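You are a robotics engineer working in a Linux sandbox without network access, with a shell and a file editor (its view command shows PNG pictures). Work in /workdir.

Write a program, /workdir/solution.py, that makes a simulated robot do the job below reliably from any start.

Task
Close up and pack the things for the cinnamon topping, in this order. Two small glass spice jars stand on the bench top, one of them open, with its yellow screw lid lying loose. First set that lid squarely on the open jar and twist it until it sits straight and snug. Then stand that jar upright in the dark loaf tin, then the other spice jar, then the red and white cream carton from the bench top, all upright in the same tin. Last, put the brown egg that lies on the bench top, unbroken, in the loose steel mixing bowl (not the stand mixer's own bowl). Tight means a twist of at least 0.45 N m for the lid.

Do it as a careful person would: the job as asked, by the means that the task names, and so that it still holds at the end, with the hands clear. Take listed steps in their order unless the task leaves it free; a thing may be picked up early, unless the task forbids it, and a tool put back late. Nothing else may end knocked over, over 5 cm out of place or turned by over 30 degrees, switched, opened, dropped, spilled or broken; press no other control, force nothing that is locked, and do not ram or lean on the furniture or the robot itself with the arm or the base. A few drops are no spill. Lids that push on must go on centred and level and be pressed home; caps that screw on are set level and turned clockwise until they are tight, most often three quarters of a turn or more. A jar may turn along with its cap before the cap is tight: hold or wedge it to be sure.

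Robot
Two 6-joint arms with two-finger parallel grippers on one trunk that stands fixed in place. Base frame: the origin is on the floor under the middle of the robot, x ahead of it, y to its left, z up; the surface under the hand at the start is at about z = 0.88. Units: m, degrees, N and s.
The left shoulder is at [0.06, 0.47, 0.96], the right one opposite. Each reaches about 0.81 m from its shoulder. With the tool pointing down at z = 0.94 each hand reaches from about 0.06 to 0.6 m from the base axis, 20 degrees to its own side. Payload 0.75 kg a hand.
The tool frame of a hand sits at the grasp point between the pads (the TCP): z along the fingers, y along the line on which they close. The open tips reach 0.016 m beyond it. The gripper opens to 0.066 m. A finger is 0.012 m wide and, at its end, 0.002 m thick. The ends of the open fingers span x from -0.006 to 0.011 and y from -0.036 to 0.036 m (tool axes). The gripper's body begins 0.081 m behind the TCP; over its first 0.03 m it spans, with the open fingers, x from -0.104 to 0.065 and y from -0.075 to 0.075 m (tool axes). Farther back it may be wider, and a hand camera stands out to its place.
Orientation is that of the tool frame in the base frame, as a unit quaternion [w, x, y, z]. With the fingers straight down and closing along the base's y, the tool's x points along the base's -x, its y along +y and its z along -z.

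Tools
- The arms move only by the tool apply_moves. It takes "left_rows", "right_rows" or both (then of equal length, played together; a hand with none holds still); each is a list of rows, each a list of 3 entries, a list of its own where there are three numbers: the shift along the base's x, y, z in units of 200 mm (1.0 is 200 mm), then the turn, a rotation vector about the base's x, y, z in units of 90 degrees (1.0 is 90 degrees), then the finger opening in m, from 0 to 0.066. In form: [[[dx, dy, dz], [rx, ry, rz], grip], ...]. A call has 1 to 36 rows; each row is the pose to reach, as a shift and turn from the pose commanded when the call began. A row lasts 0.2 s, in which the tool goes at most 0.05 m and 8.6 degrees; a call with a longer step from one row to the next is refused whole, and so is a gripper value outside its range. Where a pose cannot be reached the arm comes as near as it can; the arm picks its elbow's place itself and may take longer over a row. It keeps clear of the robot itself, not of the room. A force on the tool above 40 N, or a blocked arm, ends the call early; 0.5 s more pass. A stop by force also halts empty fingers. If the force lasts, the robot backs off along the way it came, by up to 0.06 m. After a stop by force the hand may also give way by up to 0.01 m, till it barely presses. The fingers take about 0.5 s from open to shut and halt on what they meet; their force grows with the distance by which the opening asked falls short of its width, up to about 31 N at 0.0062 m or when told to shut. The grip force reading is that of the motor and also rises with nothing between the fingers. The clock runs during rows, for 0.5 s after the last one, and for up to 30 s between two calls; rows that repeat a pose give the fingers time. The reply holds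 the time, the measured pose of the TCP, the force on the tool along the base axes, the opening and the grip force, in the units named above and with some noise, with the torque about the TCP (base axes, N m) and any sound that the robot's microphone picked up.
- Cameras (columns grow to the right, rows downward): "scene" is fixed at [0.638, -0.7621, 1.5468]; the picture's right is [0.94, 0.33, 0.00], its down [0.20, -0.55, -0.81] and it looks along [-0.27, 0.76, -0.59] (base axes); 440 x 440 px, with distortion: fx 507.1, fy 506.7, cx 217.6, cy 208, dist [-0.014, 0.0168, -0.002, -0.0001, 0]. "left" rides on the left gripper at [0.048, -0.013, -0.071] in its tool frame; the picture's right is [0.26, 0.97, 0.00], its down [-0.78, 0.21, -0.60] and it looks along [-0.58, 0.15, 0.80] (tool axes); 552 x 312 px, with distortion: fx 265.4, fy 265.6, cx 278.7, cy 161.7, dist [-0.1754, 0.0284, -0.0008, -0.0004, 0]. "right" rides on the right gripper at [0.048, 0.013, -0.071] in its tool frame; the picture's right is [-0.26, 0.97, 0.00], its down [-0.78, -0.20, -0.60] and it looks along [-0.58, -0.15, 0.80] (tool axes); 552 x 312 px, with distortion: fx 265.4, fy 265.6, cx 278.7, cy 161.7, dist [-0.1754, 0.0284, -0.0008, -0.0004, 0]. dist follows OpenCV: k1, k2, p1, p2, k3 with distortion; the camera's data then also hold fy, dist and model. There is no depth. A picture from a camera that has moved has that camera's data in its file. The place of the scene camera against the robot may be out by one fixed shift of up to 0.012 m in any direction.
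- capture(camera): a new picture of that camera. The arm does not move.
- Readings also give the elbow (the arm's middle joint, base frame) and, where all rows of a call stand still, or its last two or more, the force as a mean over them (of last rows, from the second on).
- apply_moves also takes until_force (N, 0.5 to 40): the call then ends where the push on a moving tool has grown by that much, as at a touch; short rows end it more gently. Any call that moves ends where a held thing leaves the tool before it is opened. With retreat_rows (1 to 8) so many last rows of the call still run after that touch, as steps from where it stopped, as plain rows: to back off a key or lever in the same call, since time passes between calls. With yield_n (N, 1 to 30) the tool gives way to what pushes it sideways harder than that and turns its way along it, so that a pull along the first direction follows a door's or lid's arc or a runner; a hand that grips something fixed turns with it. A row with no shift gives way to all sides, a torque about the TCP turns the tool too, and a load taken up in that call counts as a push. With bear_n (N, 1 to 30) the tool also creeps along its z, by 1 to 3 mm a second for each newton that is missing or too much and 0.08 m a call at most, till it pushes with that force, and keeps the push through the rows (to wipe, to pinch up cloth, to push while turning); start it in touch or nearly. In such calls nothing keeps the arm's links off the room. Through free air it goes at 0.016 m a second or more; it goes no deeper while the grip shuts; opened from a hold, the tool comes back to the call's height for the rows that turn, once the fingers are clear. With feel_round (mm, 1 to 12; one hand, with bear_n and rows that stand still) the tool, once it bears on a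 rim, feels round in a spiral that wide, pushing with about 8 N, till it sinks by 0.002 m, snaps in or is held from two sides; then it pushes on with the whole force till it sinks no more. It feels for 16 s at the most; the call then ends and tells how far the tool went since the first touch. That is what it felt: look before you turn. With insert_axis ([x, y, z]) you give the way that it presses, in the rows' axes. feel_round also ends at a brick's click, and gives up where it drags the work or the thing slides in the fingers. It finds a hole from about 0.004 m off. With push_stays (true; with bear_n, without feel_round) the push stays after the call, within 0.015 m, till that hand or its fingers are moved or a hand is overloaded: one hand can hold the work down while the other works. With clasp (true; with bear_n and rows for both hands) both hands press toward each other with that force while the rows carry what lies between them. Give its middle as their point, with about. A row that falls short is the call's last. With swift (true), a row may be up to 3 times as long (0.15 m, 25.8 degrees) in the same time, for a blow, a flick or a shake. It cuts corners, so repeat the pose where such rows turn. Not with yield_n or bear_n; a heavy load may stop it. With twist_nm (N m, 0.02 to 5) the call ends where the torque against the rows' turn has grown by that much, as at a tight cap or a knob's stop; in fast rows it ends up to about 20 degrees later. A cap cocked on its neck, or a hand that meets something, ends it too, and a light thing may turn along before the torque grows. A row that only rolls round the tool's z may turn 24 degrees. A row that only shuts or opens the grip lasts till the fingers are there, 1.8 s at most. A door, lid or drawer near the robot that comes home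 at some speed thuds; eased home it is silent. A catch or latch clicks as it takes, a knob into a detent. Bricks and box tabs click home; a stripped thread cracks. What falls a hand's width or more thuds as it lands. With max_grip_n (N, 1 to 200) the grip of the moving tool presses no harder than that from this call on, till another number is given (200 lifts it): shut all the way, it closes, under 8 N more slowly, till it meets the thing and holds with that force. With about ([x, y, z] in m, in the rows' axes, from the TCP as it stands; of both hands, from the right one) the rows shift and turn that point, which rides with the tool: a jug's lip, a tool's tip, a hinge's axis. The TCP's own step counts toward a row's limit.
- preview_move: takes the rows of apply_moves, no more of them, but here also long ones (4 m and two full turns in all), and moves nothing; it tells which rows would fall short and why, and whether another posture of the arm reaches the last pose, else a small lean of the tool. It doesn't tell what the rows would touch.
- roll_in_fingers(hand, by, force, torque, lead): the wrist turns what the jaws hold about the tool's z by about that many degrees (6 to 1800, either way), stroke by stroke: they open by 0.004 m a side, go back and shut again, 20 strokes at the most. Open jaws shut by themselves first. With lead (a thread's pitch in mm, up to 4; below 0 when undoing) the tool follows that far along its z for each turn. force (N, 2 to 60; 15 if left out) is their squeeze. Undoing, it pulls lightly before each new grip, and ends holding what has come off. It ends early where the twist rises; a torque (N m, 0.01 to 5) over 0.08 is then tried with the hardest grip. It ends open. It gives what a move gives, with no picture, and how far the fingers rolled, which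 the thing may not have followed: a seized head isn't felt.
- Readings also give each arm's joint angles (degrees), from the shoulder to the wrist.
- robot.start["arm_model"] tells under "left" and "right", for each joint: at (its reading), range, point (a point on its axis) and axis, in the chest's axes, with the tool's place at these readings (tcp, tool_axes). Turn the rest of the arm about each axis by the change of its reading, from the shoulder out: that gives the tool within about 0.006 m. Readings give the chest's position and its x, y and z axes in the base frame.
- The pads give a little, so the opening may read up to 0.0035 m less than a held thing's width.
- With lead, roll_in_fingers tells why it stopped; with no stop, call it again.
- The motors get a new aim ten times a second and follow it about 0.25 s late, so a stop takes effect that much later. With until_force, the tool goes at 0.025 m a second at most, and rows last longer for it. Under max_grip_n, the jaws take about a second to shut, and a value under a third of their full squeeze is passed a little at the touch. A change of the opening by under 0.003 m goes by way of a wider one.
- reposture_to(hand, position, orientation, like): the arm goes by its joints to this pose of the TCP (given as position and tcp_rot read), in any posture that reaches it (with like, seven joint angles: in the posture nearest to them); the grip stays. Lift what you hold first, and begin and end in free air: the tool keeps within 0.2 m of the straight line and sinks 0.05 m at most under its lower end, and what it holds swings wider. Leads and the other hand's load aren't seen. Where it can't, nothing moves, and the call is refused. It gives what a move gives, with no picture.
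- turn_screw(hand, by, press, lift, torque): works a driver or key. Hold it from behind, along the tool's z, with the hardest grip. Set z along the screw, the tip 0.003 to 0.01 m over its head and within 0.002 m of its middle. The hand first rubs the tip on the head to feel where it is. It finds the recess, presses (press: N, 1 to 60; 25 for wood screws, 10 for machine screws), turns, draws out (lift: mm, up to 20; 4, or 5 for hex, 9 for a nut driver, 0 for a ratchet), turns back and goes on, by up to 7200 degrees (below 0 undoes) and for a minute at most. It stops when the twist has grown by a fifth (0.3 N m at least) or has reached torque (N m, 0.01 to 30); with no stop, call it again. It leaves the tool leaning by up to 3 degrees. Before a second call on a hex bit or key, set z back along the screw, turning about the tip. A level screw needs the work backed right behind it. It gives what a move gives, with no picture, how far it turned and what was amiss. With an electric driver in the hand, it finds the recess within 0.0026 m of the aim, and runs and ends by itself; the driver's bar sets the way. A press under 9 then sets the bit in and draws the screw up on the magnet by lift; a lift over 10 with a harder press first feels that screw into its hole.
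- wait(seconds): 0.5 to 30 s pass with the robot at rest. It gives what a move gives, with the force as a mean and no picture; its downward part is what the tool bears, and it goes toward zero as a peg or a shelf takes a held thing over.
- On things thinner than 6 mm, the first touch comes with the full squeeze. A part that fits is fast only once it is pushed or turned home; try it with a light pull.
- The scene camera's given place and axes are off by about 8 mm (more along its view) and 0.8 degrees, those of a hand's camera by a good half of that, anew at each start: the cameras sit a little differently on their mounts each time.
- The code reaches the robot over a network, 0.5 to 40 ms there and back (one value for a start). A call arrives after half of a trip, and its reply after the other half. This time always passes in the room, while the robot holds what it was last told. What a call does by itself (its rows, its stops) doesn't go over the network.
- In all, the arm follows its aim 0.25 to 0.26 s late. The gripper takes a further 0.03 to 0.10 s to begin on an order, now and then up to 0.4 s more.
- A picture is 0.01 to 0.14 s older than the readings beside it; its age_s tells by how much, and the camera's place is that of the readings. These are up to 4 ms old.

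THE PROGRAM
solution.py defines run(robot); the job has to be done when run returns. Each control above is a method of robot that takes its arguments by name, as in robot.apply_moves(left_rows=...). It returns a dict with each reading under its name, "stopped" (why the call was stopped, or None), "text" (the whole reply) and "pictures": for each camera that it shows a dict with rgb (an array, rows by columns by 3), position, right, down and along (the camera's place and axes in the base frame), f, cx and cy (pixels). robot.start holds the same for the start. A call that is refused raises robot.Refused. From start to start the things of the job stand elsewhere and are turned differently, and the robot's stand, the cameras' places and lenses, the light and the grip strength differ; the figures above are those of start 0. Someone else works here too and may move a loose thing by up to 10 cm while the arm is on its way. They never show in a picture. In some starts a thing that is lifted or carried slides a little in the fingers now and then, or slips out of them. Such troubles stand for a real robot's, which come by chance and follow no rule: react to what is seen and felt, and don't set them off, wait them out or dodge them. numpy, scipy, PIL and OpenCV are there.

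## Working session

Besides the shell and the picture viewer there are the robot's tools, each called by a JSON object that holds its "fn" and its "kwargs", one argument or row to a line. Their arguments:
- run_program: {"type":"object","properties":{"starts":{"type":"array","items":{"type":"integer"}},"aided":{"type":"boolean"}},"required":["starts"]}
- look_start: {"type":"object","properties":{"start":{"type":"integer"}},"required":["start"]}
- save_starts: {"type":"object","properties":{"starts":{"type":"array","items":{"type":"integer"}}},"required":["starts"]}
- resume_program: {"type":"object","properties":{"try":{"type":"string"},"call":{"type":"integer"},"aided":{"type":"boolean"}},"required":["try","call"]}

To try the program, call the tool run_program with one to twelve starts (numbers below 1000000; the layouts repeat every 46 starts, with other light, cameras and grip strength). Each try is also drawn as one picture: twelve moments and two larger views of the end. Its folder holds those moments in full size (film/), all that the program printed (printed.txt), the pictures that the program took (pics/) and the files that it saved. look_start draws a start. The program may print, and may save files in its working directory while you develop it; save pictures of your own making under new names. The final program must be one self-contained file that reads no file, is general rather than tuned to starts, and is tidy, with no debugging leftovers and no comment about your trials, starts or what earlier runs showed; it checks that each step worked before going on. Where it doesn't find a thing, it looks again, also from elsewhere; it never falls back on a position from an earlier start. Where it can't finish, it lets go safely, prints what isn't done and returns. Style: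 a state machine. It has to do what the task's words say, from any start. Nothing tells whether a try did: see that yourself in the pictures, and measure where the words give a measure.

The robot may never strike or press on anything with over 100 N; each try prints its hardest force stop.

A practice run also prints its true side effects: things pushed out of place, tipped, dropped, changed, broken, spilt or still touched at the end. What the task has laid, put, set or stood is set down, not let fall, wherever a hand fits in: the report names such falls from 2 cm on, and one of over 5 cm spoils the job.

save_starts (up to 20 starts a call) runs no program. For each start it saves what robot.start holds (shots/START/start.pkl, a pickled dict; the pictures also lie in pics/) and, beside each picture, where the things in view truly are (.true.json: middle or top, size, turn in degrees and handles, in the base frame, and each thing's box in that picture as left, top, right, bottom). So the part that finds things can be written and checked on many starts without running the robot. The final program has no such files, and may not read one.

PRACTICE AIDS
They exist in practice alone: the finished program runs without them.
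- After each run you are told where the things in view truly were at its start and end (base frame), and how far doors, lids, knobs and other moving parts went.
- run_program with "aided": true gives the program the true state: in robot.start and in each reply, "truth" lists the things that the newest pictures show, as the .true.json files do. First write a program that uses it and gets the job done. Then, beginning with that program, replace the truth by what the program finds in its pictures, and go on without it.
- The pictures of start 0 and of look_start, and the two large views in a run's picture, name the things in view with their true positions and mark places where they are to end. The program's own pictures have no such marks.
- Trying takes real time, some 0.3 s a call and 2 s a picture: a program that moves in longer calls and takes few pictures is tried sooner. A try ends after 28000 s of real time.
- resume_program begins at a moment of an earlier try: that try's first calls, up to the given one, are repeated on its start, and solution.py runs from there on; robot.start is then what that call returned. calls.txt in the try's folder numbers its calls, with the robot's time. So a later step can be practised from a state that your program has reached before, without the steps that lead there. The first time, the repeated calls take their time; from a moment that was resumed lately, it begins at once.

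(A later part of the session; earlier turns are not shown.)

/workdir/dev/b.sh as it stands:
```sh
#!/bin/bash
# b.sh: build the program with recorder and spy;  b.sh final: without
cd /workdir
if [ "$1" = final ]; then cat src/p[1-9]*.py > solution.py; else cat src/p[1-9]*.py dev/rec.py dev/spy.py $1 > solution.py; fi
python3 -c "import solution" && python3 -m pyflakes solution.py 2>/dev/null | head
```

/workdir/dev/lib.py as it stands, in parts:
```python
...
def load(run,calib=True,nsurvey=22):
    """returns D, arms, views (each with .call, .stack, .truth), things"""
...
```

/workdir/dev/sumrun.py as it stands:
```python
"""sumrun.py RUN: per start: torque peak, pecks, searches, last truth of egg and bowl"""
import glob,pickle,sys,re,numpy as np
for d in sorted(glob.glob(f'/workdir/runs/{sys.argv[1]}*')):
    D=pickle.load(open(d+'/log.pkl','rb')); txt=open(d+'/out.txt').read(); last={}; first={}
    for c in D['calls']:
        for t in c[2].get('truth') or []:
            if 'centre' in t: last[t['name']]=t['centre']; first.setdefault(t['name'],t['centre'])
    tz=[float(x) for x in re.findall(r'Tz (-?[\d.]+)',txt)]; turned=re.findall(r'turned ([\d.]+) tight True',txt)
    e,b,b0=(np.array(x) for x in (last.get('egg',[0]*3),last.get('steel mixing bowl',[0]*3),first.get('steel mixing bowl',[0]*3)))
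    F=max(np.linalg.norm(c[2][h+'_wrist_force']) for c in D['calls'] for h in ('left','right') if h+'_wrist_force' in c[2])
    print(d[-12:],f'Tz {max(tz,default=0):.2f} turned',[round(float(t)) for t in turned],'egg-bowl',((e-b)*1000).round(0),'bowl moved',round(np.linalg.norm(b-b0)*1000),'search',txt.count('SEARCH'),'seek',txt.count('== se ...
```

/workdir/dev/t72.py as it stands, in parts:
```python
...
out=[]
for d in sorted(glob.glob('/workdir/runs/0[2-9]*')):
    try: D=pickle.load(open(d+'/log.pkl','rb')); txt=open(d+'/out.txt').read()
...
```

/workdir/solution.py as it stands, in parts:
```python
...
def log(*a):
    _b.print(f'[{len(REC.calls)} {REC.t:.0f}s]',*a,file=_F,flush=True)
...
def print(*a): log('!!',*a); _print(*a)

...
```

{"fn": "run_program", "kwargs": {
  "starts": [69039,39,73639,73637,73640,73628,73610,73617,73641,73618,73621,73631],
  "aided": true
}}

```text
start 69039: the program ran to its end; ended at 534 s after 307 calls; force stops 0; side effects: none; picture: runs/050_start69039/film.png
truly, at the start (base frame, m): spice jar middle [0.501, -0.21, 0.93], turned -94.0 degrees; spice jar middle [0.382, 0.098, 0.93], turned -136.0 degrees; single cream carton middle [0.539, 0.262, 0.946], turned 87.0 degrees; egg middle [0.452, -0.357, 0.899], turned 71.0 degrees; lid middle [0.382, 0.098, 0.974], turned -136.0 degrees; lid middle [0.41, -0.12, 0.889], turned -90.0 degrees; lid middle [0.539, 0.262, 1.011], turned 87.0 degrees; loaf tin middle [0.54, 0.0, 0.915], turned -90.0 degrees
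truly, at the end (base frame, m): spice jar middle [0.543, -0.061, 0.934], turned -37.0 degrees; spice jar middle [0.544, 0.002, 0.934], turned -151.0 degrees; single cream carton middle [0.539, 0.069, 0.95], turned 88.0 degrees; egg middle [0.682, -0.273, 0.903], turned -46.0 degrees; lid middle [0.539, 0.069, 1.015], turned 88.0 degrees
truly, parts that move: top steel cabinet drawer slides from 0 (shut) to 475 (open) mm: 0 at the start, 0 to 0 on the way, 0 at the end; second steel cabinet drawer slides from 0 (shut) to 475 (open) mm: 0 at the start, 0 to 0 on the way, 0 at the end; stand mixer beater turns from 0 (shut) to 180 (open) degrees: 0 at the start, 0 to 0 on the way, 0 at the end; stand mixer head turns from 0 (shut) to 50 (open) degrees: -0 at the start, -0 to -0 on the way, -0 at the end
The job is done.

start 39: the program ran to its end; ended at 483 s after 265 calls; force stops 0; side effects: none; picture: runs/050_start39/film.png
truly, at the start (base frame, m): spice jar middle [0.501, -0.21, 0.93], turned -94.0 degrees; tin top [0.54, 0.0, 0.884], turned -90.0 degrees; spice jar middle [0.382, 0.098, 0.93], turned -136.0 degrees; single cream carton middle [0.539, 0.262, 0.946], turned 87.0 degrees; egg middle [0.452, -0.357, 0.899], turned 71.0 degrees; lid middle [0.41, -0.12, 0.889], turned -90.0 degrees; lid middle [0.539, 0.262, 1.011], turned 87.0 degrees; lid middle [0.382, 0.098, 0.974], turned -136.0 degrees; loaf tin middle [0.54, 0.0, 0.915], turned -90.0 degrees
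truly, at the end (base frame, m): spice jar middle [0.542, -0.056, 0.934], turned -92.0 degrees; spice jar middle [0.55, 0.011, 0.934], turned -137.0 degrees; single cream carton middle [0.541, 0.063, 0.95], turned 104.0 degrees; egg middle [0.677, -0.241, 0.903], turned -32.0 degrees; lid middle [0.541, 0.063, 1.015], turned 104.0 degrees
truly, parts that move: top steel cabinet drawer slides from 0 (shut) to 475 (open) mm: 0 at the start, 0 to 0 on the way, 0 at the end; second steel cabinet drawer slides from 0 (shut) to 475 (open) mm: 0 at the start, 0 to 0 on the way, 0 at the end; stand mixer beater turns from 0 (shut) to 180 (open) degrees: 0 at the start, 0 to 0 on the way, 0 at the end; stand mixer head turns from 0 (shut) to 50 (open) degrees: -0 at the start, -0 to -0 on the way, -0 at the end
The job is done.

start 73639: the program ran to its end; ended at 538 s after 303 calls; force stops 0; side effects: none; picture: runs/050_start73639/film.png
truly, at the start (base frame, m): spice jar middle [0.501, -0.21, 0.93], turned -94.0 degrees; spice jar middle [0.382, 0.098, 0.93], turned -136.0 degrees; single cream carton middle [0.539, 0.262, 0.946], turned 87.0 degrees; egg middle [0.452, -0.357, 0.899], turned 71.0 degrees; lid middle [0.41, -0.12, 0.889], turned -90.0 degrees; lid middle [0.539, 0.262, 1.011], turned 87.0 degrees; lid middle [0.382, 0.098, 0.974], turned -136.0 degrees; loaf tin middle [0.54, 0.0, 0.915], turned -90.0 degrees
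truly, at the end (base frame, m): spice jar middle [0.543, -0.058, 0.934], turned -90.0 degrees; spice jar middle [0.544, 0.014, 0.934], turned -152.0 degrees; single cream carton middle [0.544, 0.072, 0.95], turned 89.0 degrees; lid middle [0.544, 0.072, 1.015], turned 89.0 degrees
truly, parts that move: top steel cabinet drawer slides from 0 (shut) to 475 (open) mm: 0 at the start, 0 to 0 on the way, 0 at the end; second steel cabinet drawer slides from 0 (shut) to 475 (open) mm: 0 at the start, 0 to 0 on the way, 0 at the end; stand mixer beater turns from 0 (shut) to 180 (open) degrees: 0 at the start, 0 to 0 on the way, 0 at the end; stand mixer head turns from 0 (shut) to 50 (open) degrees: -0 at the start, -0 to -0 on the way, -0 at the end; stand mixer speed dial turns from 0 (shut) to 120 (open) degrees: 0 at the start, 0 to 0 on the way, 0 at the end; dry goods cupboard door turns from 0 (shut) to 108 (open) degrees: 0 at the start, 0 to 0 on the way, 0 at the end
Setback in carry: the open jar has slid in the fingers
Setback in carry: the open jar has slid in the fingers
The job is done.

start 73637: the program ran to its end; ended at 498 s after 275 calls; force stops 0; side effects: none; picture: runs/050_start73637/film.png
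truly, at the start (base frame, m): spice jar middle [0.52, -0.297, 0.93], turned -172.0 degrees; tin top [0.54, 0.0, 0.884], turned -90.0 degrees; spice jar middle [0.433, 0.205, 0.93], turned -172.0 degrees; single cream carton middle [0.505, 0.308, 0.946], turned 137.0 degrees; egg middle [0.546, -0.457, 0.899], turned 4.0 degrees; lid middle [0.41, -0.12, 0.889], turned -90.0 degrees; lid middle [0.505, 0.308, 1.011], turned 137.0 degrees; lid middle [0.433, 0.205, 0.974], turned -172.0 degrees; loaf tin middle [0.54, 0.0, 0.915], turned -90.0 degrees
truly, at the end (base frame, m): spice jar middle [0.541, -0.058, 0.934], turned -173.0 degrees; spice jar middle [0.544, 0.012, 0.934], turned 170.0 degrees; single cream carton middle [0.539, 0.065, 0.95], turned 90.0 degrees; egg middle [0.721, -0.287, 0.904], turned 62.0 degrees; lid middle [0.539, 0.065, 1.015], turned 90.0 degrees
truly, parts that move: top steel cabinet drawer slides from 0 (shut) to 475 (open) mm: 0 at the start, 0 to 0 on the way, 0 at the end; second steel cabinet drawer slides from 0 (shut) to 475 (open) mm: 0 at the start, 0 to 0 on the way, 0 at the end; stand mixer beater turns from 0 (shut) to 180 (open) degrees: 0 at the start, 0 to 0 on the way, 0 at the end; stand mixer head turns from 0 (shut) to 50 (open) degrees: -0 at the start, -0 to -0 on the way, -0 at the end; dial turns from 0 (shut) to 355 (open) degrees: 0 at the start, 0 to 0 on the way, 0 at the end; dry goods cupboard door turns from 0 (shut) to 108 (open) degrees: 0 at the start, 0 to 0 on the way, 0 at the end
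The job is done.

start 73640: the program ran to its end; ended at 522 s after 280 calls; force stops 0; side effects: none; picture: runs/050_start73640/film.png
truly, at the start (base frame, m): spice jar middle [0.422, -0.21, 0.93], turned -180.0 degrees; tin top [0.54, 0.0, 0.884], turned -90.0 degrees; spice jar middle [0.391, 0.207, 0.93], turned 93.0 degrees; single cream carton middle [0.557, 0.312, 0.946], turned -63.0 degrees; egg middle [0.444, -0.356, 0.899], turned 6.0 degrees; bowl top [0.744, -0.265, 0.884], turned -162.0 degrees; lid middle [0.391, 0.207, 0.974], turned 93.0 degrees; lid middle [0.41, -0.12, 0.889], turned -90.0 degrees; loaf tin middle [0.54, 0.0, 0.915], turned -90.0 degrees; lid middle [0.557, 0.312, 1.011], turned -63.0 degrees
truly, at the end (base frame, m): spice jar middle [0.542, -0.058, 0.934], turned -167.0 degrees; spice jar middle [0.542, 0.008, 0.934], turned 76.0 degrees; single cream carton middle [0.538, 0.057, 0.95], turned -90.0 degrees; egg middle [0.74, -0.292, 0.903], turned 73.0 degrees; bowl top [0.748, -0.264, 0.884], turned -171.0 degrees
truly, parts that move: top steel cabinet drawer slides from 0 (shut) to 475 (open) mm: 0 at the start, 0 to 0 on the way, 0 at the end; second steel cabinet drawer slides from 0 (shut) to 475 (open) mm: 0 at the start, 0 to 0 on the way, 0 at the end; stand mixer beater turns from 0 (shut) to 180 (open) degrees: 0 at the start, 0 to 0 on the way, 0 at the end; stand mixer head turns from 0 (shut) to 50 (open) degrees: -0 at the start, -0 to -0 on the way, -0 at the end; dial turns from 0 (shut) to 355 (open) degrees: 0 at the start, 0 to 0 on the way, 0 at the end
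The job is done.

start 73628: the program ran to its end; ended at 508 s after 287 calls; force stops 0; side effects: none; picture: runs/050_start73628/film.png
truly, at the start (base frame, m): spice jar middle [0.551, -0.223, 0.93], turned -38.0 degrees; tin top [0.54, 0.0, 0.884], turned -90.0 degrees; spice jar middle [0.383, 0.149, 0.93], turned -56.0 degrees; single cream carton middle [0.41, 0.254, 0.946], turned -83.0 degrees; egg middle [0.473, -0.349, 0.9], turned -129.0 degrees; bowl top [0.721, -0.33, 0.884], turned 12.0 degrees; lid middle [0.41, 0.254, 1.011], turned -83.0 degrees; lid middle [0.41, -0.12, 0.889], turned -90.0 degrees; lid middle [0.383, 0.149, 0.974], turned -56.0 degrees; loaf tin middle [0.54, 0.0, 0.915], turned -90.0 degrees
truly, at the end (base frame, m): spice jar middle [0.543, -0.061, 0.934], turned -16.0 degrees; tin top [0.54, 0.0, 0.884], turned -90.0 degrees; spice jar middle [0.544, 0.016, 0.934], turned -56.0 degrees; single cream carton middle [0.539, 0.068, 0.95], turned -90.0 degrees; egg middle [0.709, -0.33, 0.904], turned 109.0 degrees; bowl top [0.723, -0.33, 0.884], turned 15.0 degrees; lid middle [0.539, 0.068, 1.015], turned -90.0 degrees
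truly, parts that move: top steel cabinet drawer slides from 0 (shut) to 475 (open) mm: 0 at the start, 0 to 0 on the way, 0 at the end; second steel cabinet drawer slides from 0 (shut) to 475 (open) mm: 0 at the start, 0 to 0 on the way, 0 at the end; stand mixer beater turns from 0 (shut) to 180 (open) degrees: 0 at the start, 0 to 0 on the way, 0 at the end
The job is done.

start 73610: the program ran to its end; ended at 483 s after 264 calls; force stops 0; side effects: none; picture: runs/050_start73610/film.png
truly, at the start (base frame, m): spice jar middle [0.447, -0.194, 0.93], turned -153.0 degrees; tin top [0.466, 0.089, 0.884], turned 179.0 degrees; spice jar middle [0.387, 0.358, 0.93], turned -6.0 degrees; single cream carton middle [0.49, 0.413, 0.946], turned -41.0 degrees; egg middle [0.492, -0.254, 0.9], turned -20.0 degrees; lid middle [0.41, -0.07, 0.889], turned -90.0 degrees; lid middle [0.387, 0.358, 0.974], turned -6.0 degrees; loaf tin middle [0.466, 0.089, 0.915], turned 179.0 degrees; lid middle [0.49, 0.413, 1.011], turned -41.0 degrees
truly, at the end (base frame, m): spice jar middle [0.539, 0.083, 0.934], turned -96.0 degrees; tin top [0.466, 0.089, 0.884], turned 179.0 degrees; spice jar middle [0.471, 0.087, 0.934], turned -8.0 degrees; single cream carton middle [0.399, 0.089, 0.95], turned -93.0 degrees; egg middle [0.698, -0.257, 0.904], turned 86.0 degrees; lid middle [0.399, 0.089, 1.015], turned -93.0 degrees; lid middle [0.471, 0.087, 0.978], turned -8.0 degrees; loaf tin middle [0.466, 0.089, 0.915], turned 179.0 degrees
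truly, parts that move: top steel cabinet drawer slides from 0 (shut) to 475 (open) mm: 0 at the start, 0 to 0 on the way, 0 at the end; second steel cabinet drawer slides from 0 (shut) to 475 (open) mm: 0 at the start, 0 to 0 on the way, 0 at the end; right bench fridge door turns from 0 (shut) to 105 (open) degrees: 0 at the start, 0 to 0 on the way, 0 at the end; stand mixer beater turns from 0 (shut) to 180 (open) degrees: 0 at the start, 0 to 0 on the way, 0 at the end; stand mixer head turns from 0 (shut) to 50 (open) degrees: -0 at the start, -0 to -0 on the way, -0 at the end; dial turns from 0 (shut) to 355 (open) degrees: 0 at the start, 0 to 0 on the way, 0 at the end
The job is done.

start 73617: the program ran to its end; ended at 485 s after 263 calls; force stops 0; side effects: none; picture: runs/050_start73617/film.png
truly, at the start (base frame, m): spice jar middle [0.451, -0.253, 0.93], turned -50.0 degrees; spice jar middle [0.421, 0.11, 0.93], turned -3.0 degrees; single cream carton middle [0.491, 0.331, 0.946], turned -154.0 degrees; egg middle [0.579, -0.312, 0.899], turned 172.0 degrees; lid middle [0.421, 0.11, 0.974], turned -3.0 degrees; lid middle [0.41, -0.07, 0.889], turned -90.0 degrees; lid middle [0.491, 0.331, 1.011], turned -154.0 degrees; loaf tin middle [0.54, 0.05, 0.915], turned -90.0 degrees
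truly, at the end (base frame, m): spice jar middle [0.541, -0.02, 0.934], turned -60.0 degrees; spice jar middle [0.539, 0.053, 0.934], turned -4.0 degrees; single cream carton middle [0.541, 0.114, 0.95], turned -177.0 degrees; lid middle [0.541, 0.114, 1.015], turned -177.0 degrees
truly, parts that move: top steel cabinet drawer slides from 0 (shut) to 475 (open) mm: 0 at the start, 0 to 0 on the way, 0 at the end; second steel cabinet drawer slides from 0 (shut) to 475 (open) mm: 0 at the start, 0 to 0 on the way, 0 at the end; stand mixer beater turns from 0 (shut) to 180 (open) degrees: 0 at the start, 0 to 0 on the way, 0 at the end
The job is done.

start 73641: the program ran to its end; ended at 522 s after 283 calls; force stops 0; side effects: none; picture: runs/050_start73641/film.png
truly, at the start (base frame, m): spice jar middle [0.419, -0.236, 0.93], turned 101.0 degrees; tin top [0.49, 0.05, 0.884], turned -90.0 degrees; spice jar middle [0.392, 0.267, 0.93], turned -119.0 degrees; single cream carton middle [0.374, 0.353, 0.946], turned -10.0 degrees; egg middle [0.513, -0.336, 0.899], turned 141.0 degrees; lid middle [0.392, 0.267, 0.974], turned -119.0 degrees; lid middle [0.36, -0.07, 0.889], turned -90.0 degrees; lid middle [0.374, 0.353, 1.011], turned -10.0 degrees; loaf tin middle [0.49, 0.05, 0.915], turned -90.0 degrees
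truly, at the end (base frame, m): spice jar middle [0.493, -0.027, 0.934], turned 117.0 degrees; spice jar middle [0.501, 0.056, 0.934], turned -163.0 degrees; single cream carton middle [0.498, 0.117, 0.95], turned 2.0 degrees; lid middle [0.498, 0.117, 1.015], turned 2.0 degrees; lid middle [0.501, 0.056, 0.978], turned -163.0 degrees
truly, parts that move: top steel cabinet drawer slides from 0 (shut) to 475 (open) mm: 0 at the start, 0 to 0 on the way, 0 at the end; second steel cabinet drawer slides from 0 (shut) to 475 (open) mm: 0 at the start, 0 to 0 on the way, 0 at the end; right bench fridge door turns from 0 (shut) to 105 (open) degrees: 0 at the start, 0 to 0 on the way, 0 at the end; stand mixer beater turns from 0 (shut) to 180 (open) degrees: 0 at the start, 0 to 0 on the way, 0 at the end
The job is done.

start 73618: the program ran to its end; ended at 499 s after 281 calls; force stops 0; side effects: none; picture: runs/050_start73618/film.png
truly, at the start (base frame, m): spice jar middle [0.446, -0.294, 0.93], turned 50.0 degrees; tin top [0.49, 0.0, 0.884], turned -90.0 degrees; spice jar middle [0.354, 0.113, 0.93], turned -26.0 degrees; single cream carton middle [0.337, 0.254, 0.946], turned 79.0 degrees; egg middle [0.548, -0.168, 0.9], turned -144.0 degrees; lid middle [0.337, 0.254, 1.011], turned 79.0 degrees; lid middle [0.36, -0.12, 0.889], turned -90.0 degrees; lid middle [0.354, 0.113, 0.974], turned -26.0 degrees; loaf tin middle [0.49, 0.0, 0.915], turned -90.0 degrees
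truly, at the end (base frame, m): spice jar middle [0.488, -0.07, 0.934], turned 45.0 degrees; spice jar middle [0.493, -0.002, 0.934], turned -42.0 degrees; single cream carton middle [0.495, 0.064, 0.95], turned 91.0 degrees; egg middle [0.706, -0.202, 0.904], turned 125.0 degrees; lid middle [0.495, 0.064, 1.015], turned 91.0 degrees; lid middle [0.488, -0.07, 0.979], turned -12.0 degrees
truly, parts that move: top steel cabinet drawer slides from 0 (shut) to 475 (open) mm: 0 at the start, 0 to 0 on the way, 0 at the end; second steel cabinet drawer slides from 0 (shut) to 475 (open) mm: 0 at the start, 0 to 0 on the way, 0 at the end; stand mixer beater turns from 0 (shut) to 180 (open) degrees: 0 at the start, 0 to 0 on the way, 0 at the end; dial turns from 0 (shut) to 355 (open) degrees: 0 at the start, 0 to 0 on the way, 0 at the end
The job is done.

start 73621: the program ran to its end; ended at 437 s after 242 calls; force stops 0; side effects: none; picture: runs/050_start73621/film.png
truly, at the start (base frame, m): spice jar middle [0.404, -0.217, 0.93], turned 108.0 degrees; tin top [0.49, 0.0, 0.884], turned -90.0 degrees; spice jar middle [0.346, 0.233, 0.93], turned -72.0 degrees; single cream carton middle [0.473, 0.347, 0.946], turned -79.0 degrees; egg middle [0.363, -0.422, 0.899], turned -50.0 degrees; lid middle [0.346, 0.233, 0.974], turned -72.0 degrees; lid middle [0.36, -0.12, 0.889], turned -90.0 degrees; loaf tin middle [0.49, 0.0, 0.915], turned -90.0 degrees
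truly, at the end (base frame, m): spice jar middle [0.494, -0.072, 0.934], turned 85.0 degrees; spice jar middle [0.488, -0.007, 0.934], turned -87.0 degrees; single cream carton middle [0.487, 0.066, 0.95], turned -90.0 degrees; egg middle [0.666, -0.318, 0.903], turned 154.0 degrees; lid middle [0.487, 0.066, 1.015], turned -90.0 degrees; lid middle [0.494, -0.072, 0.979], turned -58.0 degrees
truly, parts that move: top steel cabinet drawer slides from 0 (shut) to 475 (open) mm: 0 at the start, 0 to 0 on the way, 0 at the end; second steel cabinet drawer slides from 0 (shut) to 475 (open) mm: 0 at the start, 0 to 0 on the way, 0 at the end; stand mixer beater turns from 0 (shut) to 180 (open) degrees: 0 at the start, 0 to 0 on the way, 0 at the end; stand mixer head turns from 0 (shut) to 50 (open) degrees: -0 at the start, -0 to -0 on the way, -0 at the end; microwave power dial turns from 0 (shut) to 180 (open) degrees: 180 at the start, 180 to 180 on the way, 180 at the end; microwave timer dial turns from 0 (shut) to 300 (open) degrees: 0 at the start, 0 to 0 on the way, 0 at the end; dry goods cupboard door turns from 0 (shut) to 108 (open) degrees: 0 at the start, 0 to 0 on the way, 0 at the end; dial turns from 0 (shut) to 355 (open) degrees: 0 at the start, 0 to 0 on the way, 0 at the end
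The job is done.

start 73631: the program ran to its end; ended at 530 s after 299 calls; force stops 0; side effects: none; picture: runs/050_start73631/film.png
truly, at the start (base frame, m): spice jar middle [0.369, -0.184, 0.93], turned -31.0 degrees; spice jar middle [0.333, 0.09, 0.93], turned -68.0 degrees; single cream carton middle [0.498, 0.343, 0.946], turned -97.0 degrees; egg middle [0.472, -0.436, 0.9], turned 121.0 degrees; lid middle [0.498, 0.343, 1.011], turned -97.0 degrees; lid middle [0.36, -0.12, 0.889], turned -90.0 degrees; lid middle [0.333, 0.09, 0.974], turned -68.0 degrees; loaf tin middle [0.49, 0.0, 0.915], turned -90.0 degrees
truly, at the end (base frame, m): spice jar middle [0.492, -0.071, 0.934], turned -61.0 degrees; spice jar middle [0.496, 0.0, 0.934], turned -76.0 degrees; single cream carton middle [0.495, 0.066, 0.95], turned -88.0 degrees; lid middle [0.495, 0.066, 1.015], turned -88.0 degrees; lid middle [0.492, -0.071, 0.979], turned 41.0 degrees
truly, parts that move: top steel cabinet drawer slides from 0 (shut) to 475 (open) mm: 0 at the start, 0 to 0 on the way, 0 at the end; second steel cabinet drawer slides from 0 (shut) to 475 (open) mm: 0 at the start, 0 to 0 on the way, 0 at the end; stand mixer beater turns from 0 (shut) to 180 (open) degrees: 0 at the start, 0 to 0 on the way, 0 at the end; stand mixer head turns from 0 (shut) to 50 (open) degrees: -0 at the start, -0 to -0 on the way, -0 at the end; microwave timer dial turns from 0 (shut) to 300 (open) degrees: 0 at the start, 0 to 0 on the way, 0 at the end; microwave power dial turns from 0 (shut) to 180 (open) degrees: 180 at the start, 180 to 180 on the way, 180 at the end; dry goods cupboard door turns from 0 (shut) to 108 (open) degrees: 0 at the start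, 0 to 0 on the way, 0 at the end
Setback in pick: the left arm was stopped: stopped in row 8 (left hand): the held thing left the tool; the commanded pose is now the measured one
The job is done.
```

```bash
cd /workdir; python3 dev/sumrun.py 050 | cut -c1-200; sed 's#runs/0\[2-9\]\*#runs/0[45][0679]*#' dev/t72.py > dev/t73.py; python3 dev/t73.py; python3 - <<'EOF'
import glob,pickle,numpy as np
# last truth of every lid near a jar, all starts of 050
for d in sorted(glob.glob('/workdir/runs/050*')):
    D=pickle.load(open(d+'/log.pkl','rb')); L=[]
    for c in D['calls']:
        for t in c[2].get('truth') or []:
            if t['name']=='lid' and 'centre' in t and abs(t['centre'][2]-.979)<.006 and t['centre'][2]>.9765: L.append((round(t['centre'][2],3),t.get('tilt')))
    print(d[-10:],sorted(set(L[-6:])))
EOF
dev/b.sh final; awk 'length>120{print FILENAME": "FNR}' solution.py; cp solution.py dev/final_v39.py; diff dev/final_v38.py solution.py; python3 -c "print([46*2000+l for l in (0,3,7,11,16,19,24,27,32,36,39,45)])"
```

```text
/050_start39 Tz 0.74 turned [263] egg-bowl [ -2.  -1. -24.] bowl moved 5 search 0 seek 0 picks oloJcbeb F 36
0_start69039 Tz 0.74 turned [261] egg-bowl [  5. -28. -24.] bowl moved 4 search 0 seek 0 picks ooloJcbeb F 35
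0_start73610 Tz 0.70 turned [257] egg-bowl [-13. -11. -23.] bowl moved 2 search 0 seek 0 picks oloJcbeb F 33
0_start73617 Tz 0.69 turned [268] egg-bowl [ -8. -11. -24.] bowl moved 2 search 0 seek 0 picks oloJcbeb F 32
0_start73618 Tz 0.70 turned [257] egg-bowl [ -1.  -6. -23.] bowl moved 2 search 0 seek 0 picks oloJcbeb F 33
0_start73621 Tz 0.72 turned [266] egg-bowl [  1.  -1. -24.] bowl moved 0 search 0 seek 0 picks oloJce F 33
0_start73628 Tz 0.74 turned [260] egg-bowl [-14.   0. -23.] bowl moved 2 search 0 seek 0 picks oloJcbeb F 33
0_start73631 Tz 0.71 turned [256] egg-bowl [-13.  -3. -23.] bowl moved 2 search 0 seek 0 picks oloJJcbeb F 31
0_start73637 Tz 0.74 turned [259] egg-bowl [-12. -26. -23.] bowl moved 3 search 0 seek 0 picks oloJcbeb F 34
0_start73639 Tz 0.70 turned [259] egg-bowl [ -4.  -3. -24.] bowl moved 4 search 0 seek 0 picks oooloJcbeb F 30
0_start73640 Tz 0.74 turned [257] egg-bowl [ -8. -28. -24.] bowl moved 4 search 1 seek 0 picks oloJcbbeb F 31
0_start73641 Tz 0.69 turned [259] egg-bowl [-10.  -8. -24.] bowl moved 3 search 2 seek 0 picks oloJcbeb F 34
47
101.4:1 102.8:0 103.0:0 103.2:2 103.4:1 103.4:2 103.5:1 103.7:0 103.7:1 103.7:3 104.1:0 104.2:0 104.2:1 104.2:1 104.2:2 104.2:3 104.3:2 104.3:2 104.4:1 104.4:1 104.4:2 104.6:1 104.7:2 104.9:0 104.9:0 104.9:0 105.0:1 105.0:1 105.1:1 105.1:1 105.2:0 105.2:2 105.2:2 105.3:1 105.6:0 105.6:2 105.7:2 105.7:3 105.8:0 105.9:0 106.2:1 106.2:2 106.4:1 106.8:1 107.1:3 107.3:1 110.5:1
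50_start39 [(0.978, 0), (0.979, 0)]
start69039 [(0.978, 0), (0.979, 0)]
start73610 [(0.978, 0), (0.979, 0)]
start73617 [(0.978, 0), (0.979, 0)]
start73618 [(0.978, 0), (0.979, 0)]
start73621 [(0.978, 0), (0.979, 0)]
start73628 [(0.978, 0), (0.979, 0)]
start73631 [(0.978, 0), (0.979, 0)]
start73637 [(0.978, 0), (0.979, 0)]
start73639 [(0.978, 0), (0.979, 0)]
start73640 [(0.978, 0), (0.979, 0)]
start73641 [(0.978, 0), (0.979, 0)]
957c957
< LID_HOLD = 0.017  # where the lid is gripped, over its lower rim: the fingers cover its whole side
---
> LID_HOLD, LID_BACK = 0.017, 0.04  # where the lid is gripped, over its lower rim, and the way in to there
1137,1139c1137,1139
<     spare = turner.arm.postures(make_pose(places + 0.125 * UP, tool_axes(0, 0)))[1]
<     return (hold_options(room, holder, places)[1] + np.where(spare > 0.01, 8 * ramp(spare, 0.1, 0.01) ** 2, np.inf)
<             + 6 * ramp(places[:, 0] - room.edge, 0.04, 0.02))
---
>     spare = turner.arm.postures(make_pose(places + (SEAT + LID_HOLD + LID_BACK) * UP, tool_axes(0, 0)))[1]
>     stretch = np.where(spare > 0.008, 8 * ramp(spare, 0.09, 0.0) ** 2 + 8 * ramp(spare, 0.035, 0.008), np.inf)
>     return hold_options(room, holder, places)[1] + stretch + 6 * ramp(places[:, 0] - room.edge, 0.04, 0.02)
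1191c1191
< def plan_egg_release(room, hand, egg_in_tool, bowl):
---
> def plan_egg_release(hand, egg_in_tool, bowl):
1577c1577
<         in_reach = plan_egg_release(room, hand, 0.006 * UP, bowl)[2] < 8
---
>         in_reach = plan_egg_release(hand, 0.006 * UP, bowl)[2] < 8
1782c1782
<             end, drop, cost = plan_egg_release(self.room, hand, egg_in_tool, self.things["bowl"])
---
>             end, drop, cost = plan_egg_release(hand, egg_in_tool, self.things["bowl"])
1853c1853
<         self.swing(hand, backed(tools[first], 0.04))
---
>         self.swing(hand, backed(tools[first], LID_BACK))
1856c1856,1857
<         self.close_on(hand, "open jar", make_pose(self.room.seat()[:3, 3] + LID_HOLD * UP, axes[first]), grip, 0.04)
---
>         tool = make_pose(self.room.seat()[:3, 3] + LID_HOLD * UP, axes[first])
>         self.close_on(hand, "open jar", tool, grip, LID_BACK)
[92000, 92003, 92007, 92011, 92016, 92019, 92024, 92027, 92032, 92036, 92039, 92045]
```

```bash
cd /workdir && cmp solution.py dev/final_v39.py && echo same && wc -l solution.py && python3 -c "import ast;ast.parse(open('solution.py').read());print('ok')"
```

```text
same
1945 solution.py
ok
```

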